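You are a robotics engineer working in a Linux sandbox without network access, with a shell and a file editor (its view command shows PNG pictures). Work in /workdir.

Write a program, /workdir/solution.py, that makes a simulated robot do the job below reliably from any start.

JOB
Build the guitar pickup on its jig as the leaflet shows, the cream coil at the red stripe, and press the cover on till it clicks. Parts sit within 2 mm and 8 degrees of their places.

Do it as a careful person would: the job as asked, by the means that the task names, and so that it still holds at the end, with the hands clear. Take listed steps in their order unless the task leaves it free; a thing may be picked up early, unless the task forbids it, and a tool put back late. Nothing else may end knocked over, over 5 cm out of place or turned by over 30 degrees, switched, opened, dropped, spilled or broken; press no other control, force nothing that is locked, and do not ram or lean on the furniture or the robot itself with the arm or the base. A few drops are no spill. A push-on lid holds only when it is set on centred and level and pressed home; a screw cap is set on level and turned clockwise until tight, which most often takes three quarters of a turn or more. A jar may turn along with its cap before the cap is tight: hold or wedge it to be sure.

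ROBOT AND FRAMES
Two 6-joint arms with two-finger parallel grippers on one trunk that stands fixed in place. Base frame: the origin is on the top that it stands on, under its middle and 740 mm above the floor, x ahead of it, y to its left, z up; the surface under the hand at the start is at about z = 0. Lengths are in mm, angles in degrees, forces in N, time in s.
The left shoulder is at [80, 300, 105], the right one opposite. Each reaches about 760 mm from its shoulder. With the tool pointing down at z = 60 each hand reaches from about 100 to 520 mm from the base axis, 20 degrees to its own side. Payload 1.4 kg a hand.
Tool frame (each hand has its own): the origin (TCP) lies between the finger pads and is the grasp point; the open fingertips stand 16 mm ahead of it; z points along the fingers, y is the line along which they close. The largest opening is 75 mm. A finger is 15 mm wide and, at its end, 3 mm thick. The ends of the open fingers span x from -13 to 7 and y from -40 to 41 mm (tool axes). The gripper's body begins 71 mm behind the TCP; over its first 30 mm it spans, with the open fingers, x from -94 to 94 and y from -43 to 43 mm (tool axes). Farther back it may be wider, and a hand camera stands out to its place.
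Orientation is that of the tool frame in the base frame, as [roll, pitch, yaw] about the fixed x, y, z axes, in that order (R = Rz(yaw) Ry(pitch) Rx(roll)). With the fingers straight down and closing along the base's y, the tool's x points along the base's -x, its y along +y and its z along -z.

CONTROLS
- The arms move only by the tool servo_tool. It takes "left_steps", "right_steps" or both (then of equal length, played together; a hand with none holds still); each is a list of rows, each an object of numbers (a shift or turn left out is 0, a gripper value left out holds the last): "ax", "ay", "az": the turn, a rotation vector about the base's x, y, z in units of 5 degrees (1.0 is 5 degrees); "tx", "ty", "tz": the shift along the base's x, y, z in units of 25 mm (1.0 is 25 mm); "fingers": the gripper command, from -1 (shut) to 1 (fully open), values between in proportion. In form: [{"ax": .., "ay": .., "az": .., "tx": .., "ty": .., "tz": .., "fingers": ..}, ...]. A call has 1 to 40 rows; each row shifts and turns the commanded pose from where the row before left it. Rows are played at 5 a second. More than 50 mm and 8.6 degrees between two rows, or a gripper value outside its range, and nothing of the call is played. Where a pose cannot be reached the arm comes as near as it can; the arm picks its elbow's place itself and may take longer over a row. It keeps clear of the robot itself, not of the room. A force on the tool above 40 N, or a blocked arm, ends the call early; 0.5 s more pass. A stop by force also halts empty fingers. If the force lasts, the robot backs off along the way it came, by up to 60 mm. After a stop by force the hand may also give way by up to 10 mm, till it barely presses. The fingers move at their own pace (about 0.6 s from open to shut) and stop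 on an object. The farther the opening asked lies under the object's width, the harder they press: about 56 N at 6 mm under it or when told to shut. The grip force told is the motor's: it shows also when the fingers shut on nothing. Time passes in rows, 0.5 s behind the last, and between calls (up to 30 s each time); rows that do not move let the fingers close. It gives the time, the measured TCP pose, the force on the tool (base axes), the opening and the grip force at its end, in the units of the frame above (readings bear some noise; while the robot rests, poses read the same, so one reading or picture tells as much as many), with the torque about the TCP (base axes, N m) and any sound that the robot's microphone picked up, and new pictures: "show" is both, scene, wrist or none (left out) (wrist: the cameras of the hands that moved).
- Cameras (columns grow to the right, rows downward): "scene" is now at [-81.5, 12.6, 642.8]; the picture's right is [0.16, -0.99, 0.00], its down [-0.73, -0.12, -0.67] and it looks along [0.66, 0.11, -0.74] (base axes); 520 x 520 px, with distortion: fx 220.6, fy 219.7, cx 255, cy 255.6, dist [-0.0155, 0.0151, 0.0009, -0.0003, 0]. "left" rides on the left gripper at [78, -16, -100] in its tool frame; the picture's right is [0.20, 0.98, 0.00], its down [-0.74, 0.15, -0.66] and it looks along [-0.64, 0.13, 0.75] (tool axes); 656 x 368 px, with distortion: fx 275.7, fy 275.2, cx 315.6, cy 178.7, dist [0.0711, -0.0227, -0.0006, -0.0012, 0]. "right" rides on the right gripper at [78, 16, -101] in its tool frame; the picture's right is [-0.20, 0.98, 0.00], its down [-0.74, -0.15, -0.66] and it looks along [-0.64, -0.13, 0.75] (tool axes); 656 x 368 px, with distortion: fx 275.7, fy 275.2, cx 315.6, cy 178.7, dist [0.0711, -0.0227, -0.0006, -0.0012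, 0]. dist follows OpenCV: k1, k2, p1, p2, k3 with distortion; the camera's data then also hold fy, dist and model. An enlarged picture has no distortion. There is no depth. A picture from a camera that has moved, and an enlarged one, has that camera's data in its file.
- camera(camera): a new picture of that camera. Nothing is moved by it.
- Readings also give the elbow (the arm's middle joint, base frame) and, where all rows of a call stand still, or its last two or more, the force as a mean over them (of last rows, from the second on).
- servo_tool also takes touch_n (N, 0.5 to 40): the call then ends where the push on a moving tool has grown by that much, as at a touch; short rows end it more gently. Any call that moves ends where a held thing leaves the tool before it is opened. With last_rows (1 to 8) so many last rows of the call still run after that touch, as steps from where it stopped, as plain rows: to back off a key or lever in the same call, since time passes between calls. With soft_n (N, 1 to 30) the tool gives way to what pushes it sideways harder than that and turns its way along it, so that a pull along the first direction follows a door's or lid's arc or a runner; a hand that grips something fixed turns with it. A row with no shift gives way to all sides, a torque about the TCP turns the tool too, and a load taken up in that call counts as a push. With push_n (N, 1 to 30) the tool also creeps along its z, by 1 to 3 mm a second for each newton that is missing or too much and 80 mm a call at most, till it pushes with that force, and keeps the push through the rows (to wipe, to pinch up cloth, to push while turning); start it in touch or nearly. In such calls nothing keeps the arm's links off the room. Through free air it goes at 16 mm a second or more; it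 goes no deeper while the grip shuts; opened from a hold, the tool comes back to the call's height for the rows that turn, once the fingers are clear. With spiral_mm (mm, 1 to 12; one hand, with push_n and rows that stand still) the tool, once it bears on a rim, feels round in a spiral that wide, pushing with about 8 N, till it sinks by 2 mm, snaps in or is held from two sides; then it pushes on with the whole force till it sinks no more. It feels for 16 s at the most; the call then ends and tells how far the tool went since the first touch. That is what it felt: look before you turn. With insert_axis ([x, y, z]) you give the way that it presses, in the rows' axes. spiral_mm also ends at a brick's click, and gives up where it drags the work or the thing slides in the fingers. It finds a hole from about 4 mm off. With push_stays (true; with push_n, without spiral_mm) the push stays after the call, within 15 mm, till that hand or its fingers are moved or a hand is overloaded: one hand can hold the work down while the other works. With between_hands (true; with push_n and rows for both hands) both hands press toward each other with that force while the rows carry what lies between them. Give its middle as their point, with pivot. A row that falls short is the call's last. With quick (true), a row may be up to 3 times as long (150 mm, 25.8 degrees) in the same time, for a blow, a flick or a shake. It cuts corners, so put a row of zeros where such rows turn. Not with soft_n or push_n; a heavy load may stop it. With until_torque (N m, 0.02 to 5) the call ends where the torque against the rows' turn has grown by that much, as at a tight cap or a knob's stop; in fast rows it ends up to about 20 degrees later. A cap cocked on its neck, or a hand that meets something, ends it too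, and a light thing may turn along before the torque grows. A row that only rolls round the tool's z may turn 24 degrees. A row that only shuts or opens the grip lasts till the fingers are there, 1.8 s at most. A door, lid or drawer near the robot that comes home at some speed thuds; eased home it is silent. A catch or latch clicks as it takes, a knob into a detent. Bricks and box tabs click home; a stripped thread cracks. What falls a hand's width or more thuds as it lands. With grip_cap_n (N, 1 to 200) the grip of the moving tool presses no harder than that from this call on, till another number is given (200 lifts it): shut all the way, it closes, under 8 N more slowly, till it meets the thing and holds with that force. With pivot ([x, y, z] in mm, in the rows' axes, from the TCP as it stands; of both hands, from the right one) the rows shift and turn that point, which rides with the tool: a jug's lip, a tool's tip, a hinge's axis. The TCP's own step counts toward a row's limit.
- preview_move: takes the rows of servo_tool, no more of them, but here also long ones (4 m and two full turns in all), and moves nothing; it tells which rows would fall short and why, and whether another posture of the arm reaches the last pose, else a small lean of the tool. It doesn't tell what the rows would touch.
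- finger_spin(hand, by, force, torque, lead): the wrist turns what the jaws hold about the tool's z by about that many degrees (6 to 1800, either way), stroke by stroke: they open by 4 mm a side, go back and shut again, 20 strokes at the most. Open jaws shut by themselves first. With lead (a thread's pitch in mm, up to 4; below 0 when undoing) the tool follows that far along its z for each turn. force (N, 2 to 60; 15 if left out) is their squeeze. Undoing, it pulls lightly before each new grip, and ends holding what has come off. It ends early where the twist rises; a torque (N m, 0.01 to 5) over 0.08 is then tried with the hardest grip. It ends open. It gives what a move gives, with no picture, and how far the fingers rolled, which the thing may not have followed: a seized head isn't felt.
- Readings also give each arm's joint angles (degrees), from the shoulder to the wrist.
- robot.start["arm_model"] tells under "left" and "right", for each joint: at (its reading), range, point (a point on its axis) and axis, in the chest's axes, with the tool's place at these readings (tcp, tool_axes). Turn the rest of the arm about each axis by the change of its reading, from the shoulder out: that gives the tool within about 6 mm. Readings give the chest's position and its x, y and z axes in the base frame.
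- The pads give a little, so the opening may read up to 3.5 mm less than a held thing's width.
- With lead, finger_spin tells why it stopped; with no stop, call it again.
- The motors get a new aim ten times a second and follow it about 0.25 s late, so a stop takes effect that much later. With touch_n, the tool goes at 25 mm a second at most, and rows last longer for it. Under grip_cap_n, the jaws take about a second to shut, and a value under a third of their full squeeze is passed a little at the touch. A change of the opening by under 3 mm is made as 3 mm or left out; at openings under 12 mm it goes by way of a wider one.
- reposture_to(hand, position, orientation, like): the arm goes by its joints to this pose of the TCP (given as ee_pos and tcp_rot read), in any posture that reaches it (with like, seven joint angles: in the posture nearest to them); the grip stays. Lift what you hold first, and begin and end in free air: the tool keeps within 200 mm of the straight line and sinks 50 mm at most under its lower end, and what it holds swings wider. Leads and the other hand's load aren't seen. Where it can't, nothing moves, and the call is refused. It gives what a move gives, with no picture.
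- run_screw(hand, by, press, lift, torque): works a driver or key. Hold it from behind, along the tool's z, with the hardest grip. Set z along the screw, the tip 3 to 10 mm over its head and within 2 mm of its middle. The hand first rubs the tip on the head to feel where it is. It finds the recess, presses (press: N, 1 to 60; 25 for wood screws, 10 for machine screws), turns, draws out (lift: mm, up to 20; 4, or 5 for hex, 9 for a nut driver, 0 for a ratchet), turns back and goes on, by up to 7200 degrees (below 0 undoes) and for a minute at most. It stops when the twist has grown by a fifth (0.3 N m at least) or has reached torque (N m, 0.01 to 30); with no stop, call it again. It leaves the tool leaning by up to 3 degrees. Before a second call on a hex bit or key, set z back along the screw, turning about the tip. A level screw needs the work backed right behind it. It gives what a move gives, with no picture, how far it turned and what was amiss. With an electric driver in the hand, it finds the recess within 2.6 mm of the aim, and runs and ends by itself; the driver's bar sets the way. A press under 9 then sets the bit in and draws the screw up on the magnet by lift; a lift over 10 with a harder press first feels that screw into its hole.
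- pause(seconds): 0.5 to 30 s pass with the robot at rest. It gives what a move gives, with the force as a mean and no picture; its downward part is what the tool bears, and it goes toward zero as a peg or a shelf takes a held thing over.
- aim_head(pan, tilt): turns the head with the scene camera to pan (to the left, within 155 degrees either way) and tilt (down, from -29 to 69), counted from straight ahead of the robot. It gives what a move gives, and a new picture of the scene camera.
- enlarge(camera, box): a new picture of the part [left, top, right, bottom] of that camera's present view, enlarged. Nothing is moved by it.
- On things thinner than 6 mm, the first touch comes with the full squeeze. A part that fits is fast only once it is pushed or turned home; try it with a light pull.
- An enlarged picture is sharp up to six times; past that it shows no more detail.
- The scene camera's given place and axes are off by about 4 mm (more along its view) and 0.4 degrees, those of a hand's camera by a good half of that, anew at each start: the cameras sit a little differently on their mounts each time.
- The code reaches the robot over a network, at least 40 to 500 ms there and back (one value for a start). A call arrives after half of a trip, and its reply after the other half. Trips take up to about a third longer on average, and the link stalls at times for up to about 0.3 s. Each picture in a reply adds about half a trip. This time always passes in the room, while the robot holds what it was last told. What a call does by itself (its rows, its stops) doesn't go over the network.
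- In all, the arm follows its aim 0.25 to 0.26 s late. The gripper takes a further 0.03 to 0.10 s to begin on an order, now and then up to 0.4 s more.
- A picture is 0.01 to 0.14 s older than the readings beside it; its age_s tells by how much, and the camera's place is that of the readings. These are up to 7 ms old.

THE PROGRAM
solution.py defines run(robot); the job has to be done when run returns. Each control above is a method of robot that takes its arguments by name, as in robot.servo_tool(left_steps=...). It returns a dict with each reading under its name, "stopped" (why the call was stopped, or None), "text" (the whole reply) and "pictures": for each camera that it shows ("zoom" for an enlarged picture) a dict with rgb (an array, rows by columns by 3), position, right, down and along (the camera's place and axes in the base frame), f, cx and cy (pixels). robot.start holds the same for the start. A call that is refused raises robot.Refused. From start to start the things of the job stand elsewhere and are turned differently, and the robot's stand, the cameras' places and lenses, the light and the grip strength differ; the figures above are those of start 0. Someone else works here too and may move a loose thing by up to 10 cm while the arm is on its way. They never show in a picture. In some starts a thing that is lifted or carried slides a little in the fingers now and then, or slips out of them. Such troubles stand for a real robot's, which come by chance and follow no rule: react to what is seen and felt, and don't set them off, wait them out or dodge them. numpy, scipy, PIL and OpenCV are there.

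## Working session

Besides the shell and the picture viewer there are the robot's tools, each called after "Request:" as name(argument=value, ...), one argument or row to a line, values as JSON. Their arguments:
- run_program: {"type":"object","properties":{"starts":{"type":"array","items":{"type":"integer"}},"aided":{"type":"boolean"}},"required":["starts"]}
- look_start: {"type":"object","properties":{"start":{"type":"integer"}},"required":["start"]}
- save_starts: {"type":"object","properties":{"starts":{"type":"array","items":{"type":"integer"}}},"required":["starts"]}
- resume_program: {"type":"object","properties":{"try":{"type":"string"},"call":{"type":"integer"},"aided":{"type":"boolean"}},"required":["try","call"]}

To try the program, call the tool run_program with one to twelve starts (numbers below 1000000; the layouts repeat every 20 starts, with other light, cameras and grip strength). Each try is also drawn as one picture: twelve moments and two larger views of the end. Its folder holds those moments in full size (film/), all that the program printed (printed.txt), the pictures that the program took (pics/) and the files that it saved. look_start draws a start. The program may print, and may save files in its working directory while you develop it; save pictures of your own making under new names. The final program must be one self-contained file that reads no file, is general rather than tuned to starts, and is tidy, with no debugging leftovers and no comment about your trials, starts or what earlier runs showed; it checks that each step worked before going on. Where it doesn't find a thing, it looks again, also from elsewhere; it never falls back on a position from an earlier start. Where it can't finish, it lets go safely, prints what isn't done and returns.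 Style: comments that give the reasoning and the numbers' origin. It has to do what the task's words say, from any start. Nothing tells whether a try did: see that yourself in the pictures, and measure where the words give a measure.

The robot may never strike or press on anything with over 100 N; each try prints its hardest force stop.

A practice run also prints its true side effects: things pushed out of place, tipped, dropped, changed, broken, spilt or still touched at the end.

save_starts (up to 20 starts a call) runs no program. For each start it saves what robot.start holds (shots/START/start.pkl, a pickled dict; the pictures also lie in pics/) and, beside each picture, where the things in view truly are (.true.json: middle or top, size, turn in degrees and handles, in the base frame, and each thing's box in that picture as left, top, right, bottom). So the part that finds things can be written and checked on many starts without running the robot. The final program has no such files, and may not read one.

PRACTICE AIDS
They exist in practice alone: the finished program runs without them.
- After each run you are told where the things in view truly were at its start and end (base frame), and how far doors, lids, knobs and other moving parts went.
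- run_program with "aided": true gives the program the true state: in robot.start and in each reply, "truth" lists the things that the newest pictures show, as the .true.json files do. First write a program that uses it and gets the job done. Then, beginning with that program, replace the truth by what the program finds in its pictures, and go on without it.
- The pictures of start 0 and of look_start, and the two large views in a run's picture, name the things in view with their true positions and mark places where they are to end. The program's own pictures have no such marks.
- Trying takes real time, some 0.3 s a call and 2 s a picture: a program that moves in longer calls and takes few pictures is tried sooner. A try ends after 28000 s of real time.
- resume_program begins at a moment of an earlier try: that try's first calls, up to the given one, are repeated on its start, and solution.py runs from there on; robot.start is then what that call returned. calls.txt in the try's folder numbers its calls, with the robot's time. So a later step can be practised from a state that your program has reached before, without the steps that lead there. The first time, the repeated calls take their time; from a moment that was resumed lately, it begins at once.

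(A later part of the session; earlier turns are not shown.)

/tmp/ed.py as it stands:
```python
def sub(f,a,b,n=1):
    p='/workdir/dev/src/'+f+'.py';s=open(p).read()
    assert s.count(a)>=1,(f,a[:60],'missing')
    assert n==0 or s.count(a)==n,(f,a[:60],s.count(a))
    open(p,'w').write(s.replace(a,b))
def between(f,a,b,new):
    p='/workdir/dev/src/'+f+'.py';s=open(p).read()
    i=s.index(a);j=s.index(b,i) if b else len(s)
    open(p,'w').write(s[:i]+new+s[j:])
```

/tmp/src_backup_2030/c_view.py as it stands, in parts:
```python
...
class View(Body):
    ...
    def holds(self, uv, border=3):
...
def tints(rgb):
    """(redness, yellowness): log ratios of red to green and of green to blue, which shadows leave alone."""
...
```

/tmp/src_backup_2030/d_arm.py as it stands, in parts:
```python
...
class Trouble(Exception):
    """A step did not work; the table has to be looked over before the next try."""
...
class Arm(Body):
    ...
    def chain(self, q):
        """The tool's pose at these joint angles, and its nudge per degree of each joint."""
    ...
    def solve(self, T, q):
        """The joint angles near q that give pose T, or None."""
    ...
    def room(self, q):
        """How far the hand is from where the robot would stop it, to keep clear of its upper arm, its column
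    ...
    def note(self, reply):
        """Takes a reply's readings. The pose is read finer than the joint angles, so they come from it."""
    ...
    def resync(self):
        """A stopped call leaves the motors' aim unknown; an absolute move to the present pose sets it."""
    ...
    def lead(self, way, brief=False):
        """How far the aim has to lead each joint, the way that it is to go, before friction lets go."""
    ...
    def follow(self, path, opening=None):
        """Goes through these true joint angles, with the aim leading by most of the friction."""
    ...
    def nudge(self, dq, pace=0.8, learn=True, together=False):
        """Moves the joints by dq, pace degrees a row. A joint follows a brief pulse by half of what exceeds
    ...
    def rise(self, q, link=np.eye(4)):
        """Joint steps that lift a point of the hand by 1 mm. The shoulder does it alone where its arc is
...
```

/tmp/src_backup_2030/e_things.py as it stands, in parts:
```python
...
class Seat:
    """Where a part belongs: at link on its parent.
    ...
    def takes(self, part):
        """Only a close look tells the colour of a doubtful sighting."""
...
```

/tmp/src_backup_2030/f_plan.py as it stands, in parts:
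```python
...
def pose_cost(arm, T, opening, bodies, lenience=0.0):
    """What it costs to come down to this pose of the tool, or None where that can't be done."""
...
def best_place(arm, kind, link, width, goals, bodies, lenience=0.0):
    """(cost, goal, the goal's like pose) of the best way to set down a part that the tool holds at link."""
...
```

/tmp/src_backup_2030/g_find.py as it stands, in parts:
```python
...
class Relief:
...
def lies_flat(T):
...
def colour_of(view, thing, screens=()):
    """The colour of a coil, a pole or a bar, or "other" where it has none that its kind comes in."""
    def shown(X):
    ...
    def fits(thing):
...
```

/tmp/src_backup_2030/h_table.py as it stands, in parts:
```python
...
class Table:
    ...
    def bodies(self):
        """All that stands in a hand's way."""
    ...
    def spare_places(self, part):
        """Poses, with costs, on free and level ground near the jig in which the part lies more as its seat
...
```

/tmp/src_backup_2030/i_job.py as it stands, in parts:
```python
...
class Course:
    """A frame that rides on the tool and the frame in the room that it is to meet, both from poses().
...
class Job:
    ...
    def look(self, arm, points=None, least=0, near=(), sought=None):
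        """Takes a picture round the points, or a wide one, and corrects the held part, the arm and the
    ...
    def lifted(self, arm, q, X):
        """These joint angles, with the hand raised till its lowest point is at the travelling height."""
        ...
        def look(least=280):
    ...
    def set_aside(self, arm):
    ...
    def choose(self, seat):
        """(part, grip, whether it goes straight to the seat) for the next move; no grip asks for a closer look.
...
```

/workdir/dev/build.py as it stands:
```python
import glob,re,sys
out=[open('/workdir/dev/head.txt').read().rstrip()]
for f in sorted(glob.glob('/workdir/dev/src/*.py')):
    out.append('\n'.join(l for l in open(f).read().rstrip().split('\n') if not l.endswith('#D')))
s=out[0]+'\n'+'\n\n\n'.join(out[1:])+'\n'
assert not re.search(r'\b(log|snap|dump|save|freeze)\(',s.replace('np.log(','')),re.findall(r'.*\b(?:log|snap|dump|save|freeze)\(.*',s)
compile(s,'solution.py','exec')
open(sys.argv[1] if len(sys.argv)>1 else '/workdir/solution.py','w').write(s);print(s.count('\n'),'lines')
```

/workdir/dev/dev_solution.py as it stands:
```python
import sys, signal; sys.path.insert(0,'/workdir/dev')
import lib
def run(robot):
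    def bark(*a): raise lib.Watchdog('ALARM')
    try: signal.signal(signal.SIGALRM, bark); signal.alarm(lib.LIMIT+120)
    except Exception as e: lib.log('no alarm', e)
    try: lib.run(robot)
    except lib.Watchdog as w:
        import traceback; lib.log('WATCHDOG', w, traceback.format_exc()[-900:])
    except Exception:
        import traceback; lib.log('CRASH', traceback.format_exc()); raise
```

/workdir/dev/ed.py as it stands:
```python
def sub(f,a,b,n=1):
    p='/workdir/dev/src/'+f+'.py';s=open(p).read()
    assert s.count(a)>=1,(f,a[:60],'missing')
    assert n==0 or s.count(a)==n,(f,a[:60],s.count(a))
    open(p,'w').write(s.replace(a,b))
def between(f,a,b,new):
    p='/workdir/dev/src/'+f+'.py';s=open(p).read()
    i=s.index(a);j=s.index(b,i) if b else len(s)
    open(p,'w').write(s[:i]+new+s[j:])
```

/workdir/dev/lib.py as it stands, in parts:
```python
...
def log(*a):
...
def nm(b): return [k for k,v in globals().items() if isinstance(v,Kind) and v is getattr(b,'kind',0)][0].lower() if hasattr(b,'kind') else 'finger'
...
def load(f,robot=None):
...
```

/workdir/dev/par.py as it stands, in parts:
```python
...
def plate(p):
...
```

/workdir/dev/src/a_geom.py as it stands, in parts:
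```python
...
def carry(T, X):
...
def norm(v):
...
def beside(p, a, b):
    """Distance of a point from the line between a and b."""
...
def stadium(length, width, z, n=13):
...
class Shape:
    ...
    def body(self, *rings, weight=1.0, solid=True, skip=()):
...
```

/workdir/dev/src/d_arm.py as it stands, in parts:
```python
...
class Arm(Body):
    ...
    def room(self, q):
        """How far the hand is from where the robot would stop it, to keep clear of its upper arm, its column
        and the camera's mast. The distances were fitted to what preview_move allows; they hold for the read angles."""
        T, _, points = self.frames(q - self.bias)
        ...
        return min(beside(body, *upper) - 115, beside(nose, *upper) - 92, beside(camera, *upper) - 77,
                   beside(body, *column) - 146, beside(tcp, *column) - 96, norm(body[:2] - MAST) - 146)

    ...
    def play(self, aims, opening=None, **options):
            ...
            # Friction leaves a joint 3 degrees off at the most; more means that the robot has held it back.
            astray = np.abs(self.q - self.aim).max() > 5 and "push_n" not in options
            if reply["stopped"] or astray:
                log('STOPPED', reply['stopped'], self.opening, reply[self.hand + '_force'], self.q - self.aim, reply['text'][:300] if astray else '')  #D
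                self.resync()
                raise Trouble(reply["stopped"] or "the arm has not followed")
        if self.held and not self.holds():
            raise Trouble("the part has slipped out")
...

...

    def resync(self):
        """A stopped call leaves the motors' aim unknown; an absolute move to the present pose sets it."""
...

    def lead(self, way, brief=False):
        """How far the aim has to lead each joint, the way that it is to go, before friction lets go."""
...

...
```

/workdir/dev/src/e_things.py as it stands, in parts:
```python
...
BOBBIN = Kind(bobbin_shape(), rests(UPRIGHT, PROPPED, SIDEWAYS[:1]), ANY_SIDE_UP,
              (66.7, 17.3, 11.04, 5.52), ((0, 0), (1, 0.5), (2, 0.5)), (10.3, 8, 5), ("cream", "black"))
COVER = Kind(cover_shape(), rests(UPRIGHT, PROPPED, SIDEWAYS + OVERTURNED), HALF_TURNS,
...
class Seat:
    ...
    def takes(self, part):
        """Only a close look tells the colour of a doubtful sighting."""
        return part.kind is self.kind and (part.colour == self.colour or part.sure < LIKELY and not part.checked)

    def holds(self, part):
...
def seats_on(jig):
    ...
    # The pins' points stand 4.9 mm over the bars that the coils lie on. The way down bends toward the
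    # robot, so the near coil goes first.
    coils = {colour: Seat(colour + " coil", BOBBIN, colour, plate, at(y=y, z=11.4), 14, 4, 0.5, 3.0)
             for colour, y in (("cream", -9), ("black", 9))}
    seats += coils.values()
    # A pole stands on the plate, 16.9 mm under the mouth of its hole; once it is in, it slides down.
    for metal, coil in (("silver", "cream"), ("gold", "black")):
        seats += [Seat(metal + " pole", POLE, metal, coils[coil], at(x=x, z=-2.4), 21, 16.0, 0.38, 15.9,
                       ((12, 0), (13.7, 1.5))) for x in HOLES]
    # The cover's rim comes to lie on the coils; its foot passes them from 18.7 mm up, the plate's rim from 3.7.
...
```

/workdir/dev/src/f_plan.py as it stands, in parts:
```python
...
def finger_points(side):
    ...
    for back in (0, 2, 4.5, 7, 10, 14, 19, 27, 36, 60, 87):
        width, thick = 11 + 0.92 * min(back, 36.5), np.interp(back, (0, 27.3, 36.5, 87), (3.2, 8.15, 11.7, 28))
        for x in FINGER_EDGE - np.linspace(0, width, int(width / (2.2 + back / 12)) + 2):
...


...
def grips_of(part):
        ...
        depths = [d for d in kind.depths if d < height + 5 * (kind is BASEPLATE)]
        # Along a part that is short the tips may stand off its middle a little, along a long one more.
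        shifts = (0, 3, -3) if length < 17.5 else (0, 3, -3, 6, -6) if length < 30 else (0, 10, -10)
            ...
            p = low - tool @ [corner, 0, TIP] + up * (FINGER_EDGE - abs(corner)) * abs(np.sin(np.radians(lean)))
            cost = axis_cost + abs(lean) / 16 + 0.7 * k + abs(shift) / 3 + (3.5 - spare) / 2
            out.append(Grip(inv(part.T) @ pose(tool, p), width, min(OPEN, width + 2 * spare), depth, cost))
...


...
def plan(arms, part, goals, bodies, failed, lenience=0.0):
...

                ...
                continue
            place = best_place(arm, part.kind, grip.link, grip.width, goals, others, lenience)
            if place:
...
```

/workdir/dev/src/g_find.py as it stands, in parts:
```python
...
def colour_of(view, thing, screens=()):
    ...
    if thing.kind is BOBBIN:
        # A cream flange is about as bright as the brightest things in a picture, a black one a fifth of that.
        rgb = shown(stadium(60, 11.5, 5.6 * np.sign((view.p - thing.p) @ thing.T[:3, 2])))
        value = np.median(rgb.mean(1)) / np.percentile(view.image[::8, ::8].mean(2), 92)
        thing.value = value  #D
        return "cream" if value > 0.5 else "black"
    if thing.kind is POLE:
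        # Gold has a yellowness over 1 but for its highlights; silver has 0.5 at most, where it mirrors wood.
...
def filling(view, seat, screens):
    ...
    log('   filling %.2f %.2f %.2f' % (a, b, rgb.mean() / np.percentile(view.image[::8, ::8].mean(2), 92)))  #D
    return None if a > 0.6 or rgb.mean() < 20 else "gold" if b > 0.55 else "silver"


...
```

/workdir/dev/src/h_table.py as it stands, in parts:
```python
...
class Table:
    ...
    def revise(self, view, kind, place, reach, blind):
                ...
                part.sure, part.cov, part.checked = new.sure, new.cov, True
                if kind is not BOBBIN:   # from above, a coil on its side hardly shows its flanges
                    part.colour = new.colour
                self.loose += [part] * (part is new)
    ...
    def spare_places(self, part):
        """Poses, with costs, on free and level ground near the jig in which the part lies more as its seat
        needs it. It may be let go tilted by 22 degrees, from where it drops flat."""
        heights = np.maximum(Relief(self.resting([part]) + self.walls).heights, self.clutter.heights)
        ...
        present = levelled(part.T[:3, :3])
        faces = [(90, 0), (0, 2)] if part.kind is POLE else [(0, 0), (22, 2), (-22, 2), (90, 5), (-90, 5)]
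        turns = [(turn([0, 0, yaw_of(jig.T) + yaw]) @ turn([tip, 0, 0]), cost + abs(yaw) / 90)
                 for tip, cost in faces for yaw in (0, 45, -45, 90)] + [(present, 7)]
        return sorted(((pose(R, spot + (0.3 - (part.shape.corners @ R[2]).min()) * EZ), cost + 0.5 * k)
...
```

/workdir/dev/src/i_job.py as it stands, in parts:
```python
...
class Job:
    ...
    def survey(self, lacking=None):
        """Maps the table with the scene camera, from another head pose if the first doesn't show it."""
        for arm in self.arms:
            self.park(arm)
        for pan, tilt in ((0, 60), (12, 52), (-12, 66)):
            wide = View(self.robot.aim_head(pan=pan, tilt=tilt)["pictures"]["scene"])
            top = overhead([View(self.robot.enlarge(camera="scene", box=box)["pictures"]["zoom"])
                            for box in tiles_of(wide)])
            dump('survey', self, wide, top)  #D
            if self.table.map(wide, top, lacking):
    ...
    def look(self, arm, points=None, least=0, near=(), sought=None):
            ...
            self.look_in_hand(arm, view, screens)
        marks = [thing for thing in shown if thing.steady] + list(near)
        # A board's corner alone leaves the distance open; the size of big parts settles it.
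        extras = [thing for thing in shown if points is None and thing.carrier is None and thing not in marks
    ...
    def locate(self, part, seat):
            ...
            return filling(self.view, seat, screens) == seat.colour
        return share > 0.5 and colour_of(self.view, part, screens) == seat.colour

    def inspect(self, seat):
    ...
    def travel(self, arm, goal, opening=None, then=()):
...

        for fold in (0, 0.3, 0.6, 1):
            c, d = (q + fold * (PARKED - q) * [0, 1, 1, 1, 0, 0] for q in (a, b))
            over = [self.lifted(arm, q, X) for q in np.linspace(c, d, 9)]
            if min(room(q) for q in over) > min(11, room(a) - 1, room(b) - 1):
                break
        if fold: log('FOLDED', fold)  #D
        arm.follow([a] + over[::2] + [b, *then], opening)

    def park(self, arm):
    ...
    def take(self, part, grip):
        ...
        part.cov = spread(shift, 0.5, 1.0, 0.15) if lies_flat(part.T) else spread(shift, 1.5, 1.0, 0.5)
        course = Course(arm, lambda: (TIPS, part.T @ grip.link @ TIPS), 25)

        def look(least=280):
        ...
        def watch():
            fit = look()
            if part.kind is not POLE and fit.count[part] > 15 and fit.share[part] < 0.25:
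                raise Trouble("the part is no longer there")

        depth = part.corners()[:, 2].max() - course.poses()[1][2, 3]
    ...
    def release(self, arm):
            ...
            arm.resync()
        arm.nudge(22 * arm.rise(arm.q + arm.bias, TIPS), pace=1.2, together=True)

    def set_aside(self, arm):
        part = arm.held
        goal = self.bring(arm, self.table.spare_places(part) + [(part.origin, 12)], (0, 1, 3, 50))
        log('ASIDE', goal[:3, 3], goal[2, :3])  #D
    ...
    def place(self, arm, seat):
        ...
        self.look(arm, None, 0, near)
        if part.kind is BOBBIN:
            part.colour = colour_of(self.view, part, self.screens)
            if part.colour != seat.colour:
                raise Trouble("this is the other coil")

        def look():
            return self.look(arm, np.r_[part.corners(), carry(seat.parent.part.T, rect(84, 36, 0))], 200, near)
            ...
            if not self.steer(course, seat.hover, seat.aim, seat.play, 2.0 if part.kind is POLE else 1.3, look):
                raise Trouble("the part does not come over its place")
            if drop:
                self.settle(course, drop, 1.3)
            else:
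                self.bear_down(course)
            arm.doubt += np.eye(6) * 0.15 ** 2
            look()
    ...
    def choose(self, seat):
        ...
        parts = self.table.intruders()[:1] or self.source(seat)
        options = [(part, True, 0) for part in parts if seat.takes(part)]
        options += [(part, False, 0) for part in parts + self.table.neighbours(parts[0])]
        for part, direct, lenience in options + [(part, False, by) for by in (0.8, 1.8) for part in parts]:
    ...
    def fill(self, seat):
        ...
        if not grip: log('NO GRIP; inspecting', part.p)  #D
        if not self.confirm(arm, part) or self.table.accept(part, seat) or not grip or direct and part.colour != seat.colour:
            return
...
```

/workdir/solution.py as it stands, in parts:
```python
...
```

```bash
cd /workdir; cat > /tmp/e2.py <<'E'
import sys; sys.path.insert(0,'/workdir/dev')
from ed import *
# plate prior
sub('i_job','''        marks = [thing for thing in shown if thing.steady] + list(near)
''','''        plate = self.table.seats[0]
        if plate.part in near:   # the jig's pins hold it within 0.5 mm, but its parallel edges could let the fit creep
            plate.part.T = plate.T
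        marks = [thing for thing in shown if thing.steady] + list(near)
''')
# coil colour
sub('g_find','''        # A cream flange is about as bright as the brightest things in a picture, a black one a fifth of that.
        rgb = shown(stadium(60, 11.5, 5.6 * np.sign((view.p - thing.p) @ thing.T[:3, 2])))
        value = np.median(rgb.mean(1)) / np.percentile(view.image[::8, ::8].mean(2), 92)
        thing.value = value  #D
        return "cream" if value > 0.5 else "black"
''','''        # A cream flange is about as bright as the brightest things in a picture, and has a yellowness of 0.3.
        # A black one is a fifth as bright but for glare, which is white.
        rgb = np.median(shown(stadium(60, 11.5, 5.6 * np.sign((view.p - thing.p) @ thing.T[:3, 2]))), axis=0)
        value = rgb.mean() / np.percentile(view.image[::8, ::8].mean(2), 92)
        thing.value = value  #D
        return "cream" if value > 0.5 and tints(rgb)[1] > 0.14 else "black"
''')
sub('e_things','''        """Only a close look tells the colour of a doubtful sighting."""
        return part.kind is self.kind and (part.colour == self.colour or part.sure < LIKELY and not part.checked)
''','''        """Only a close look tells the colour of a doubtful sighting."""
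        return part.kind is self.kind and (self.colour in (None, part.colour) or part.sure < LIKELY and not part.checked)
''')
sub('e_things','''    # robot, so the near coil goes first.
    coils = {colour: Seat(colour + " coil", BOBBIN, colour, plate, at(y=y, z=11.4), 14, 4, 0.5, 3.0)
             for colour, y in (("cream", -9), ("black", 9))}
    seats += coils.values()
''','''    # robot, so the near coil goes first; the black one is then whichever coil is left.
    coils = [Seat(name, BOBBIN, colour, plate, at(y=y, z=11.4), 14, 4, 0.5, 3.0)
             for name, colour, y in (("cream coil", "cream", -9), ("black coil", None, 9))]
    seats += coils
''')
sub('e_things','''    for metal, coil in (("silver", "cream"), ("gold", "black")):
        seats += [Seat(metal + " pole", POLE, metal, coils[coil], at(x=x, z=-2.4), 21, 16.0, 0.38, 15.9,
''','''    for metal, coil in zip(POLE.colours, coils):
        seats += [Seat(metal + " pole", POLE, metal, coil, at(x=x, z=-2.4), 21, 16.0, 0.38, 15.9,
''')
sub('h_table','''                if kind is not BOBBIN:   # from above, a coil on its side hardly shows its flanges
''','''                if kind is not BOBBIN or abs(part.T[2, 2]) > 0.7:   # a coil on its side hardly shows its flanges
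''')
sub('i_job','''        return share > 0.5 and colour_of(self.view, part, screens) == seat.colour
''','''        return share > 0.5 and seat.colour in (None, colour_of(self.view, part, screens))
''')
sub('i_job','''        if part.kind is BOBBIN:
            part.colour = colour_of(self.view, part, self.screens)
            if part.colour != seat.colour:
                raise Trouble("this is the other coil")

''','''
''')
sub('i_job','''                raise Trouble("the part does not come over its place")
''','''                raise Trouble("the part does not come over its place")
            if seat.colour == "cream":
                part.colour = colour_of(self.view, part, self.screens)
                if not seat.takes(part):
                    raise Trouble("this is the other coil")
''')
sub('i_job','or not grip or direct and part.colour != seat.colour:','or not grip or direct and not seat.takes(part):')
# filling
sub('g_find','''    return None if a > 0.6 or rgb.mean() < 20 else "gold" if b > 0.55 else "silver"
''','''    # Copper has a redness over 0.8 and as much yellowness; gold has twice as much yellowness as redness.
    return None if a > 0.35 and a > 0.65 * b or rgb.mean() < 12 else "gold" if b > 0.55 else "silver"
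''')
# astray
sub('d_arm','''            astray = np.abs(self.q - self.aim).max() > 5 and "push_n" not in options
            if reply["stopped"] or astray:
                log('STOPPED', reply['stopped'], self.opening, reply[self.hand + '_force'], self.q - self.aim, reply['text'][:300] if astray else '')  #D
                self.resync()
                raise Trouble(reply["stopped"] or "the arm has not followed")
''','''            if reply["stopped"]:
                log('STOPPED', reply['stopped'], self.opening, reply[self.hand + '_force'], self.q - self.aim)  #D
                self.resync()
                raise Trouble(reply["stopped"])
            if np.abs(self.q - self.aim).max() > 5 and not self.adrift:
                log('ASTRAY', self.q, self.q - self.aim, self.room(self.q + self.bias))  #D
                # Rows may not get it out again, so it goes back by its joints, some rows along the way it came.
                self.resync(ends[max(0, norm(np.array(ends) - self.q).argmin() - 4)])
                raise Trouble("the arm has not followed")
''')
between('d_arm','    def resync(self):','    def lead(','''    def resync(self, back=None):
        """A stopped call leaves the motors' aim unknown. An absolute move sets it, to the present posture
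        unless one to go back to is given and can be reached."""
        for q in [back] * (back is not None) + [self.q]:
            T, self.aim = self.chain(q)[0], q.copy()
            angles = Rotation.from_matrix(T[:3, :3]).as_euler("xyz", degrees=True)
            try:
                self.note(self.robot.reposture_to(hand=self.hand, position=T[:3, 3].tolist(),
                                                  orientation=angles.tolist(), like=np.insert(q, 2, 0).tolist()))
            except self.robot.Refused:
                log('RESYNC REFUSED')  #D
                self.adrift = True
            else:
                self.adrift = False
                return

''')
sub('d_arm','''        """How far the hand is from where the robot would stop it, to keep clear of its upper arm, its column
        and the camera's mast. The distances were fitted to what preview_move allows; they hold for the read angles."""''',
'''        """How far the arm is from where the robot would stop it, to keep clear of its upper arm, its column and
        the camera's mast. The distances were fitted to what preview_move allows; they hold for the read angles."""''')
sub('d_arm','''beside(tcp, *column) - 96, norm(body[:2] - MAST) - 146)''','''beside(tcp, *column) - 96, norm(body[:2] - MAST) - 146,
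                   beside(MAST, *points[[ELBOW, PITCH], :2]) - 120)''')
sub('i_job','''        for fold in (0, 0.3, 0.6, 1):
            c, d = (q + fold * (PARKED - q) * [0, 1, 1, 1, 0, 0] for q in (a, b))
            over = [self.lifted(arm, q, X) for q in np.linspace(c, d, 9)]
            if min(room(q) for q in over) > min(11, room(a) - 1, room(b) - 1):
                break
        if fold: log('FOLDED', fold)  #D
        arm.follow([a] + over[::2] + [b, *then], opening)
''','''        ways = []
        for fold in (0, 0.3, 0.6, 1):
            c, d = (q + fold * (PARKED - q) * [0, 1, 1, 1, 0, 0] for q in (a, b))
            over = [self.lifted(arm, q, X) for q in np.linspace(c, d, 9)]
            ways.append((min(room(q) for q in over), over[::2]))
            if ways[-1][0] > min(11, room(a) - 1, room(b) - 1):
                break
        if fold: log('FOLDED', [round(way[0]) for way in ways])  #D
        arm.follow([a, *max(ways, key=lambda way: way[0])[1], b, *then], opening)
''')
sub('i_job','''        for arm in self.arms:
            if arm.held and arm.holds():
                self.set_aside(arm)
            elif arm.held:
''','''        for arm in self.arms:
            if arm.adrift:
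                arm.resync()
            if arm.held and arm.holds():
                self.set_aside(arm)
            elif arm.held:
''')
# side coil
sub('e_things','(10.3, 8, 5), ("cream", "black"))','(14.5, 10.3, 8, 5), ("cream", "black"))')
sub('f_plan','''        # Along a part that is short''','''        if kind is BOBBIN and (axis, top) == (0, 1):   # round ends squirt out of pads that end above their middle
            depths = depths[:1]
        # Along a part that is short''')
sub('f_plan','cost = axis_cost + abs(lean) / 16 + 0.7 * k','cost = axis_cost + abs(lean) / 16 + (lean / 35) ** 2 + 0.7 * k')
sub('f_plan','width, thick = 11 + 0.92 * min(back, 36.5), np','width, thick = 11 + 0.92 * back, np')
sub('h_table','''        needs it. It may be let go tilted by 22 degrees, from where it drops flat."""''','''        needs it. It may be let go tipped by 0.7 of the angle at which it would balance, and then drops flat."""''')
sub('h_table','''        faces = [(90, 0), (0, 2)] if part.kind is POLE else [(0, 0), (22, 2), (-22, 2), (90, 5), (-90, 5)]
''','''        most = min(42, 0.7 * np.degrees(np.arctan2(*part.kind.half[1:])))
        faces = [(90, 0), (0, 2)] if part.kind is POLE else \\
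            [(0, 0)] + [(k * tip, cost) for tip, cost in ((most / 2, 0.5), (most, 1.2), (90, 8)) for k in SIGNS]
''')
sub('h_table','+ [(present, 7)]','+ [(present, 11)]')
sub('i_job','[(part.origin, 12)]','[(part.origin, 16)]')
sub('i_job','''        options = [(part, True, 0) for part in parts if seat.takes(part)]
''','''        options = [(part, True, 0) for part in parts if seat.takes(part) and (part.kind is POLE or abs(part.T[2, 2]) > 0.7)]
''')
sub('i_job','''        arm.nudge(22 * arm.rise(arm.q + arm.bias, TIPS), pace=1.2, together=True)
''','''        # With one finger over the other, the part may have come to lie on the lower one.
        out = np.linalg.solve(arm.J, np.r_[-arm.T[:3, 2], 0, 0, 0])
        arm.nudge(22 * (out if abs(arm.T[2, 1]) > 0.3 else arm.rise(arm.q + arm.bias, TIPS)), pace=1.2, together=True)
''')
# pole toppling
sub('i_job','''            fit = look()
            if part.kind is not POLE and fit.count[part] > 15 and fit.share[part] < 0.25:
                raise Trouble("the part is no longer there")
''','''            """The part's fit stays about as good as it was, unless the part is moved or knocked over."""
            fit = look()
            if fit.count[part] > 15:
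                fits.append(fit.share[part])
                if fits[-1] < max(0.6 * max(fits), 0.25 * (part.kind is not POLE)):
                    raise Trouble("the part is no longer there")
''')
sub('i_job','''        course = Course(arm, lambda: (TIPS, part.T @ grip.link @ TIPS), 25)
''','''        course, fits = Course(arm, lambda: (TIPS, part.T @ grip.link @ TIPS), 25), []
''')
sub('f_plan','''            place = best_place(arm, part.kind, grip.link''','''            if part.kind is POLE and not lies_flat(part.T):   # a leaning pole falls at the lightest touch
                cost += 3 * (pose_cost(arm, T, grip.opening, others + [part], -2) is None)
            place = best_place(arm, part.kind, grip.link''')
E
python3 /tmp/e2.py; cat > dev/t_plan.py <<'E'
import sys; sys.path.insert(0,'/workdir/dev')
import os; os.environ['NOSNAP']='1'
from lib import *
import lib; lib.log=lambda *a:0
for f in sys.argv[1:]:
    job=load(f);k=int(os.path.basename(f)[1:].split('_')[0]);seat=job.table.seats[k];t=time.time()
    part,grip,direct=job.choose(seat)
    if not grip: print(f,'no grip');continue
    T=part.T@grip.link;arm=grip.arm
    goals=seat.goals() if direct else job.table.spare_places(part)
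    c,goal,alike=best_place(arm,part.kind,grip.link,grip.width,goals,[b for b in job.table.bodies() if b is not part],grip.lenience)
    G=goal@alike@grip.link
    print(f[5:],nm(part),part.p,part.T[2,:3],direct,arm.hand,'cost %.1f w %.0f len %.1f'%(grip.cost,grip.width,grip.lenience),'tool y,z',T[:3,1],T[:3,2],'tipz %.1f'%carry(T,[TIP*EZ])[0,2],'| goal',goal[:3,3],goal[2,:3],'z',G[:3,2],'%.1f'%c,'%.1fs'%(time.time()-t))
E
python3 dev/t_plan.py runs/030_start{2,3,16,19,1,8}/s5_0.pkl
```

```text
030_start2/s5_0.pkl bobbin [154.75 322.23   8.67] [-0.  1.  0.] False left cost 8.4 w 11 len 0.0 tool y,z [-0.99  0.12 -0.  ] [-0.07 -0.57 -0.82] tipz 12.5 | goal [160.    80.     8.95] [0. 1. 0.] z [-0.41 -0.41 -0.82] 10.0 3.1s
030_start3/s5_0.pkl bobbin [192.28 127.01   8.66] [-0.  1.  0.] False right cost 0.6 w 67 len 0.0 tool y,z [ 0.05  1.   -0.  ] [-0.14  0.01 -0.99] tipz 3.6 | goal [200.  -70.   10.1] [ 0.   -0.65  0.76] z [ 0.47  0.47 -0.75] 3.2 1.3s
030_start16/s5_0.pkl bobbin [162.23 192.69   8.64] [-0.  1.  0.] False left cost 3.1 w 11 len 0.0 tool y,z [0.98 0.19 0.  ] [-0.05  0.27 -0.96] tipz 10.8 | goal [380.  -20.   10.1] [ 0.   -0.65  0.76] z [ 0.33 -0.71 -0.62] 4.7 2.1s
030_start19/s5_0.pkl bobbin [410.39 103.21   8.66] [-0.  1.  0.] False right cost 0.6 w 67 len 0.0 tool y,z [-0.15 -0.99  0.  ] [ 0.14 -0.02 -0.99] tipz 3.6 | goal [ 200.  -120.    10.1] [ 0.   -0.65  0.76] z [ 0.67  0.   -0.75] 2.9 1.2s
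030_start1/s5_0.pkl bobbin [406.45  96.86  13.99] [-0.26  0.07  0.96] True left cost 1.9 w 67 len 0.0 tool y,z [ 0.95  0.19 -0.26] [-0.21 -0.25 -0.95] tipz 12.9 | goal [312.07 -18.92  44.63] [0. 0. 1.] z [ 0.28 -0.   -0.96] 0.7 1.3s
030_start8/s5_0.pkl bobbin [313.52 369.42  17.54] [ 0. -0.  1.] True left cost 0.0 w 67 len 0.0 tool y,z [0.23 0.97 0.  ] [ 0.  0. -1.] tipz 12.8 | goal [309.89  82.24  44.52] [-0. -0.  1.] z [-0.  0. -1.] 0.2 0.1s
```

```bash
cd /workdir; cp dev/dev_solution.py solution.py; python3 dev/build.py /tmp/sol.py
```

```text
2316 lines
```

Request:
run_program(
  starts=[2,3,10,16,17,19],
)

```text
start 2: the program ran to its end; ended at 1387 s after 701 calls; force stops 0; side effects: none; picture: runs/031_start2/film.png
truly, at the start (base frame, mm): pickup baseplate middle [304.0, 320.0, 29.0], turned -93.0 degrees; bar magnet middle [299.0, 235.0, 23.0], turned -93.0 degrees; maple spacer middle [249.0, 238.0, 23.0], turned -93.0 degrees; maple spacer middle [204.0, 241.0, 23.0], turned -93.0 degrees; cream coil bobbin middle [234.0, 338.0, 18.0], turned -55.0 degrees; black coil bobbin middle [154.0, 326.0, 9.0], turned -97.0 degrees; open pickup cover middle [354.0, -143.0, 19.0], turned 148.0 degrees; blue harness lead middle [399.0, -270.0, 2.0]; blue harness lead middle [399.0, -340.0, 2.0]; blue mini plug middle [324.0, -288.0, 5.0], turned 90.0 degrees; blue mini plug middle [324.0, -322.0, 5.0], turned 90.0 degrees; blue mini plug middle [324.0, -252.0, 5.0], turned 90.0 degrees; blue mini plug middle [324.0, -358.0, 5.0], turned 90.0 degrees; blue harness lead middle [399.0, -410.0, 2.0]; blue mini plug middle [324.0, -392.0, 5.0], turned 90.0 degrees; coil parts board middle [257.0, 283.0, 14.0], turned -93.0 degrees
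truly, at the end (base frame, mm): pickup baseplate middle [250.0, 80.0, 33.0], turned 90.0 degrees; bar magnet middle [251.0, 81.0, 36.0], turned -90.0 degrees; cream coil bobbin middle [241.0, 81.0, 45.0], turned -90.0 degrees; black coil bobbin middle [259.0, 80.0, 45.0], turned 90.0 degrees; silver pole piece middle [168.0, 51.0, 2.0], turned 109.0 degrees; silver pole piece middle [180.0, -20.0, 2.0], turned -179.0 degrees; gold pole piece middle [279.0, -97.0, 21.0], turned 59.0 degrees; gold pole piece middle [295.0, -177.0, 21.0], turned 18.0 degrees; gold pole piece middle [291.0, -121.0, 21.0], turned 107.0 degrees; gold pole piece middle [261.0, -150.0, 21.0], turned 158.0 degrees; gold pole piece middle [288.0, -203.0, 21.0], turned -154.0 degrees; open pickup cover middle [354.0, -143.0, 19.0], turned 148.0 degrees; pole piece board middle [255.0, -125.0, 10.0], turned -90.0 degrees; pickup jig middle [250.0, 80.0, 16.0], turned -90.0 degrees; red mini plug middle [324.0, 518.0, 5.0], turned 90.0 degrees; red mini plug middle [324.0, 482.0, 5.0], turned 90.0 degrees

start 3: the program ran to its end; ended at 860 s after 476 calls; force stops 0; side effects: none; picture: runs/031_start3/film.png
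truly, at the start (base frame, mm): pickup baseplate middle [350.0, 175.0, 29.0], turned -90.0 degrees; bar magnet middle [350.0, 90.0, 23.0], turned -90.0 degrees; maple spacer middle [300.0, 90.0, 23.0], turned -90.0 degrees; maple spacer middle [255.0, 90.0, 23.0], turned -90.0 degrees; cream coil bobbin middle [388.0, 22.0, 6.0], turned 17.0 degrees; black coil bobbin middle [196.0, 125.0, 9.0], turned 87.0 degrees; silver pole piece middle [381.0, -259.0, 21.0], turned 45.0 degrees; silver pole piece middle [357.0, -183.0, 21.0], turned -71.0 degrees; gold pole piece middle [394.0, -236.0, 9.0], turned -152.0 degrees; gold pole piece middle [347.0, -265.0, 21.0], turned -52.0 degrees; open pickup cover middle [363.0, -340.0, 22.0], turned 25.0 degrees; red mini plug middle [374.0, 298.0, 5.0], turned 90.0 degrees; red mini plug middle [374.0, 262.0, 5.0], turned 90.0 degrees; red mini plug middle [374.0, 332.0, 5.0], turned 90.0 degrees; red harness lead middle [449.0, 280.0, 2.0]; red mini plug middle [374.0, 368.0, 5.0], turned 90.0 degrees
truly, at the end (base frame, mm): pickup baseplate middle [300.0, -70.0, 33.0], turned -90.0 degrees; maple spacer middle [315.0, -71.0, 36.0], turned -90.0 degrees; cream coil bobbin middle [291.0, -70.0, 45.0], turned -90.0 degrees; black coil bobbin middle [186.0, -98.0, 6.0], turned 161.0 degrees; open pickup cover middle [363.0, -340.0, 22.0], turned 25.0 degrees; yellow scrap tray middle [265.0, -582.0, 13.0], turned -90.0 degrees; blue mini plug middle [374.0, -508.0, 5.0], turned 90.0 degrees; blue mini plug middle [374.0, -542.0, 5.0], turned 90.0 degrees; blue mini plug middle [374.0, -472.0, 5.0], turned 90.0 degrees; yellow mini plug middle [374.0, 508.0, 5.0], turned 90.0 degrees; blue mini plug middle [374.0,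 -578.0, 5.0], turned 90.0 degrees; yellow mini plug middle [374.0, 472.0, 5.0], turned 90.0 degrees; blue mini plug middle [374.0, -438.0, 5.0], turned 90.0 degrees; red mini plug middle [374.0, 438.0, 5.0], turned 90.0 degrees; blue mini plug middle [374.0, -402.0, 5.0], turned 90.0 degrees; red mini plug middle [374.0, 402.0, 5.0], turned 90.0 degrees
Stopped: the black coil does not go into its place.
Not done: black coil, silver pole, silver pole, silver pole, silver pole, silver pole, silver pole, gold pole, gold pole, gold pole, gold pole, gold pole, gold pole, cover

start 10: the program crashed; ended at 793 s after 499 calls; force stops 0; side effects: none; picture: runs/031_start10/film.png
truly, at the start (base frame, mm): pickup baseplate middle [350.0, 129.0, 29.0], turned -90.0 degrees; bar magnet middle [350.0, 44.0, 23.0], turned -90.0 degrees; maple spacer middle [300.0, 44.0, 23.0], turned -90.0 degrees; maple spacer middle [255.0, 44.0, 23.0], turned -90.0 degrees; cream coil bobbin middle [236.0, 187.0, 17.0], turned 119.0 degrees; black coil bobbin middle [410.0, 76.0, 9.0], turned 98.0 degrees; silver pole piece middle [334.0, -392.0, 21.0], turned 11.0 degrees; silver pole piece middle [389.0, -429.0, 9.0], turned -151.0 degrees; gold pole piece middle [336.0, -361.0, 21.0], turned -7.0 degrees; open pickup cover middle [385.0, -343.0, 22.0], turned -73.0 degrees; red mini plug middle [374.0, 282.0, 5.0], turned 90.0 degrees; red mini plug middle [374.0, 318.0, 5.0], turned 90.0 degrees; red mini plug middle [374.0, 248.0, 5.0], turned 90.0 degrees; red harness lead middle [449.0, 300.0, 2.0]; red mini plug middle [374.0, 352.0, 5.0], turned 90.0 degrees; red harness lead middle [449.0, 230.0, 2.0]
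truly, at the end (base frame, mm): pickup baseplate middle [300.0, -120.0, 33.0], turned -90.0 degrees; bar magnet middle [300.0, -121.0, 36.0], turned -90.0 degrees; maple spacer middle [285.0, -121.0, 36.0], turned -89.0 degrees; cream coil bobbin middle [291.0, -121.0, 45.0], turned 90.0 degrees; black coil bobbin middle [309.0, -120.0, 45.0], turned 90.0 degrees; gold pole piece middle [227.0, -280.0, 21.0], turned 78.0 degrees; gold pole piece middle [322.0, -291.0, 21.0], turned -65.0 degrees; gold pole piece middle [214.0, -417.0, 9.0], turned -15.0 degrees; gold pole piece middle [210.0, -333.0, 9.0], turned 101.0 degrees; gold pole piece middle [338.0, -361.0, 21.0], turned -6.0 degrees; gold pole piece middle [312.0, -398.0, 21.0], turned -45.0 degrees; open pickup cover middle [387.0, -342.0, 22.0], turned -72.0 degrees; pole piece board middle [306.0, -325.0, 10.0], turned -89.0 degrees; blue mini plug middle [374.0, -452.0, 5.0], turned 90.0 degrees; pickup jig middle [300.0, -120.0, 16.0], turned -90.0 degrees; yellow mini plug middle [374.0, 458.0, 5.0], turned 90.0 degrees
py", line 590, in build
    self.fill(seat)
    ~~~~~~~~~^^^^^^
  File "/workdir/dev/src/i_job.py", line 530, in fill
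    part, grip, direct = self.choose(seat)
                         ~~~~~~~~~~~^^^^^^
  File "/workdir/dev/src/i_job.py", line 516, in choose
    parts = self.table.intruders()[:1] or self.source(seat)
                                          ~~~~~~~~~~~^^^^^^
  File "/workdir/dev/src/i_job.py", line 506, in source
    seat.searches -= not self.sweep(seat, cells)
                         ~~~~~~~~~~^^^^^^^^^^^^^
  File "/workdir/dev/src/i_job.py", line 239, in sweep
    seen = self.table.revise(self.view, seat.kind, cell, 55, arm.fingers + [arm.palm])
  File "/workdir/dev/src/h_table.py", line 110, in revise
    for new in detect(view, kind, [place], reach, self.resting(old), 4 if kind is POLE else max(1, len(old)),
               ~~~~~~^^^^^^^^^^^^^^^^^^^^^^^^^^^^^^^^^^^^^^^^^^^^^^^^^^^^^^^^^^^^^^^^^^^^^^^^^^^^^^^^^^^^^^^^
                      self.clutter, blind, [part.T for part in old]):
                      ^^^^^^^^^^^^^^^^^^^^^^^^^^^^^^^^^^^^^^^^^^^^^^
  File "/workdir/dev/src/g_find.py", line 268, in detect
    weigh(sightings(view, maps, shrink, kind.shape, turns, cells, reach)[:3 * most + 3])
    ~~~~~^^^^^^^^^^^^^^^^^^^^^^^^^^^^^^^^^^^^^^^^^^^^^^^^^^^^^^^^^^^^^^^^^^^^^^^^^^^^^^^
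  File "/workdir/dev/src/g_find.py", line 258, in weigh
    judge(view, maps, shrink, thing, relief, screens)
    ~~~~~^^^^^^^^^^^^^^^^^^^^^^^^^^^^^^^^^^^^^^^^^^^^
  File "/workdir/dev/src/g_find.py", line 190, in judge
    stripes, T = streak(view, maps, shrink, thing, screens)
                 ~~~~~~^^^^^^^^^^^^^^^^^^^^^^^^^^^^^^^^^^^^
  File "/workdir/dev/src/g_find.py", line 171, in streak
    score, u, v = peaks(within - np.max(around, axis=0), 1, -2)[0]
                                 ~~~~~~^^^^^^^^^^^^^^^^
    return _wrapreduction(a, np.maximum, 'max', axis, None, out,
                          keepdims=keepdims, initial=initial, where=where)
    return ufunc.reduce(obj, axis, dtype, out, **passkwargs)
           ~~~~~~~~~~~~^^^^^^^^^^^^^^^^^^^^^^^^^^^^^^^^^^^^^
ValueError: zero-size array to reduction operation maximum which has no identity

start 16: the program ran to its end; ended at 1399 s after 760 calls; force stops 0; side effects: hb cover is still touched; picture: runs/031_start16/film.png
truly, at the start (base frame, mm): pickup baseplate middle [312.0, 172.0, 29.0], turned -94.0 degrees; bar magnet middle [306.0, 87.0, 23.0], turned -94.0 degrees; maple spacer middle [256.0, 91.0, 23.0], turned -94.0 degrees; maple spacer middle [211.0, 95.0, 23.0], turned -94.0 degrees; cream coil bobbin middle [218.0, 179.0, 18.0], turned -94.0 degrees; black coil bobbin middle [167.0, 193.0, 9.0], turned -79.0 degrees; open pickup cover middle [330.0, -369.0, 21.0], turned 133.0 degrees; red harness lead middle [399.0, 280.0, 2.0]; red harness lead middle [399.0, 350.0, 2.0]; red mini plug middle [324.0, 298.0, 5.0], turned 90.0 degrees; red mini plug middle [324.0, 262.0, 5.0], turned 90.0 degrees; red mini plug middle [324.0, 332.0, 5.0], turned 90.0 degrees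; red mini plug middle [324.0, 368.0, 5.0], turned 90.0 degrees; red harness lead middle [399.0, 420.0, 2.0]; red mini plug middle [324.0, 402.0, 5.0], turned 90.0 degrees; blue harness lead middle [399.0, -420.0, 2.0]
truly, at the end (base frame, mm): pickup baseplate middle [250.0, -70.0, 33.0], turned -90.0 degrees; cream coil bobbin middle [240.0, -70.0, 45.0], turned -90.0 degrees; black coil bobbin middle [258.0, -70.0, 45.0], turned -90.0 degrees; open pickup cover middle [331.0, -369.0, 21.0], turned 133.0 degrees; blue mini plug middle [324.0, -402.0, 5.0], turned 90.0 degrees; blue mini plug middle [324.0, -438.0, 5.0], turned 90.0 degrees; blue harness lead middle [399.0, -420.0, 2.0]; blue mini plug middle [324.0, -472.0, 5.0], turned 90.0 degrees; pole piece board middle [256.0, -275.0, 10.0], turned -90.0 degrees; blue mini plug middle [324.0, -508.0, 5.0], turned 90.0 degrees; blue harness lead middle [399.0, -490.0, 2.0]; blue harness lead middle [399.0, -560.0, 2.0]; yellow scrap tray middle [215.0, -582.0, 13.0], turned -90.0 degrees; yellow mini plug middle [324.0, 508.0, 5.0], turned 90.0 degrees; yellow mini plug middle [324.0, 472.0, 5.0], turned 90.0 degrees; red mini plug middle [324.0, 438.0, 5.0], turned 90.0 degrees

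start 17: the program ran to its end; ended at 1405 s after 669 calls; force stops 0; side effects: none; picture: runs/031_start17/film.png
truly, at the start (base frame, mm): pickup baseplate middle [300.0, 175.0, 29.0], turned -90.0 degrees; bar magnet middle [300.0, 90.0, 23.0], turned -90.0 degrees; maple spacer middle [250.0, 90.0, 23.0], turned -90.0 degrees; maple spacer middle [205.0, 90.0, 23.0], turned -90.0 degrees; cream coil bobbin middle [229.0, 177.0, 18.0], turned -21.0 degrees; black coil bobbin middle [150.0, 180.0, 9.0], turned -83.0 degrees; silver pole piece middle [343.0, -334.0, 9.0], turned 114.0 degrees; silver pole piece middle [341.0, -376.0, 9.0], turned -168.0 degrees; gold pole piece middle [344.0, -304.0, 9.0], turned 70.0 degrees; gold pole piece middle [350.0, -235.0, 9.0], turned 22.0 degrees; open pickup cover middle [303.0, -275.0, 22.0], turned -90.0 degrees; red harness lead middle [399.0, 280.0, 2.0]; red harness lead middle [399.0, 350.0, 2.0]; red mini plug middle [324.0, 298.0, 5.0], turned 90.0 degrees; red mini plug middle [324.0, 262.0, 5.0], turned 90.0 degrees; red mini plug middle [324.0, 332.0, 5.0], turned 90.0 degrees
truly, at the end (base frame, mm): pickup baseplate middle [250.0, -70.0, 33.0], turned -90.0 degrees; bar magnet middle [250.0, -70.0, 36.0], turned -90.0 degrees; maple spacer middle [265.0, -70.0, 36.0], turned -90.0 degrees; maple spacer middle [235.0, -69.0, 36.0], turned -90.0 degrees; cream coil bobbin middle [241.0, -69.0, 45.0], turned 90.0 degrees; black coil bobbin middle [85.0, 197.0, 9.0], turned -87.0 degrees; open pickup cover middle [303.0, -275.0, 22.0], turned -90.0 degrees; yellow scrap tray middle [215.0, -582.0, 13.0], turned -90.0 degrees; blue mini plug middle [324.0, -508.0, 5.0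], turned 90.0 degrees; blue mini plug middle [324.0, -542.0, 5.0], turned 90.0 degrees; blue mini plug middle [324.0, -472.0, 5.0], turned 90.0 degrees; yellow mini plug middle [324.0, 508.0, 5.0], turned 90.0 degrees; blue mini plug middle [324.0, -578.0, 5.0], turned 90.0 degrees; yellow mini plug middle [324.0, 472.0, 5.0], turned 90.0 degrees; blue mini plug middle [324.0, -438.0, 5.0], turned 90.0 degrees; red mini plug middle [324.0, 438.0, 5.0], turned 90.0 degrees
Stopped: no black coil is to be found.
Not done: black coil, silver pole, silver pole, silver pole, silver pole, silver pole, silver pole, gold pole, gold pole, gold pole, gold pole, gold pole, gold pole, cover

start 19: the program ran to its end; ended at 1340 s after 771 calls; force stops 0; side effects: none; picture: runs/031_start19/film.png
truly, at the start (base frame, mm): pickup baseplate middle [350.0, 125.0, 29.0], turned -90.0 degrees; bar magnet middle [350.0, 40.0, 23.0], turned -90.0 degrees; maple spacer middle [300.0, 40.0, 23.0], turned -90.0 degrees; maple spacer middle [255.0, 40.0, 23.0], turned -90.0 degrees; cream coil bobbin middle [224.0, 146.0, 18.0], turned -124.0 degrees; black coil bobbin middle [414.0, 100.0, 9.0], turned -99.0 degrees; silver pole piece middle [377.0, -244.0, 21.0], turned 124.0 degrees; silver pole piece middle [343.0, -313.0, 21.0], turned -139.0 degrees; gold pole piece middle [348.0, -239.0, 21.0], turned 152.0 degrees; gold pole piece middle [379.0, -273.0, 21.0], turned -131.0 degrees; gold pole piece middle [366.0, -304.0, 21.0], turned 21.0 degrees; gold pole piece middle [399.0, -244.0, 9.0], turned 77.0 degrees; open pickup cover middle [352.0, -404.0, 22.0], turned -39.0 degrees; red mini plug middle [374.0, 282.0, 5.0], turned 90.0 degrees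; red mini plug middle [374.0, 318.0, 5.0], turned 90.0 degrees; red mini plug middle [374.0, 248.0, 5.0], turned 90.0 degrees
truly, at the end (base frame, mm): pickup baseplate middle [300.0, -120.0, 33.0], turned -90.0 degrees; cream coil bobbin middle [290.0, -121.0, 45.0], turned -90.0 degrees; black coil bobbin middle [308.0, -121.0, 45.0], turned 90.0 degrees; gold pole piece middle [118.0, -209.0, 2.0], turned -165.0 degrees; open pickup cover middle [354.0, -404.0, 22.0], turned -39.0 degrees; pickup jig middle [300.0, -120.0, 16.0], turned -90.0 degrees; pole piece board middle [307.0, -325.0, 10.0], turned -90.0 degrees; yellow mini plug middle [374.0, 458.0, 5.0], turned 90.0 degrees; coil parts board middle [305.0, 85.0, 14.0], turned -90.0 degrees; yellow mini plug middle [374.0, 422.0, 5.0], turned 90.0 degrees; blue mini plug middle [374.0, -452.0, 5.0], turned 90.0 degrees; red mini plug middle [374.0, 388.0, 5.0], turned 90.0 degrees; red mini plug middle [374.0, 352.0, 5.0], turned 90.0 degrees; blue mini plug middle [374.0, -488.0, 5.0], turned 90.0 degrees; red mini plug middle [374.0, 318.0, 5.0], turned 90.0 degrees; yellow harness lead middle [449.0, 440.0, 2.0]
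```

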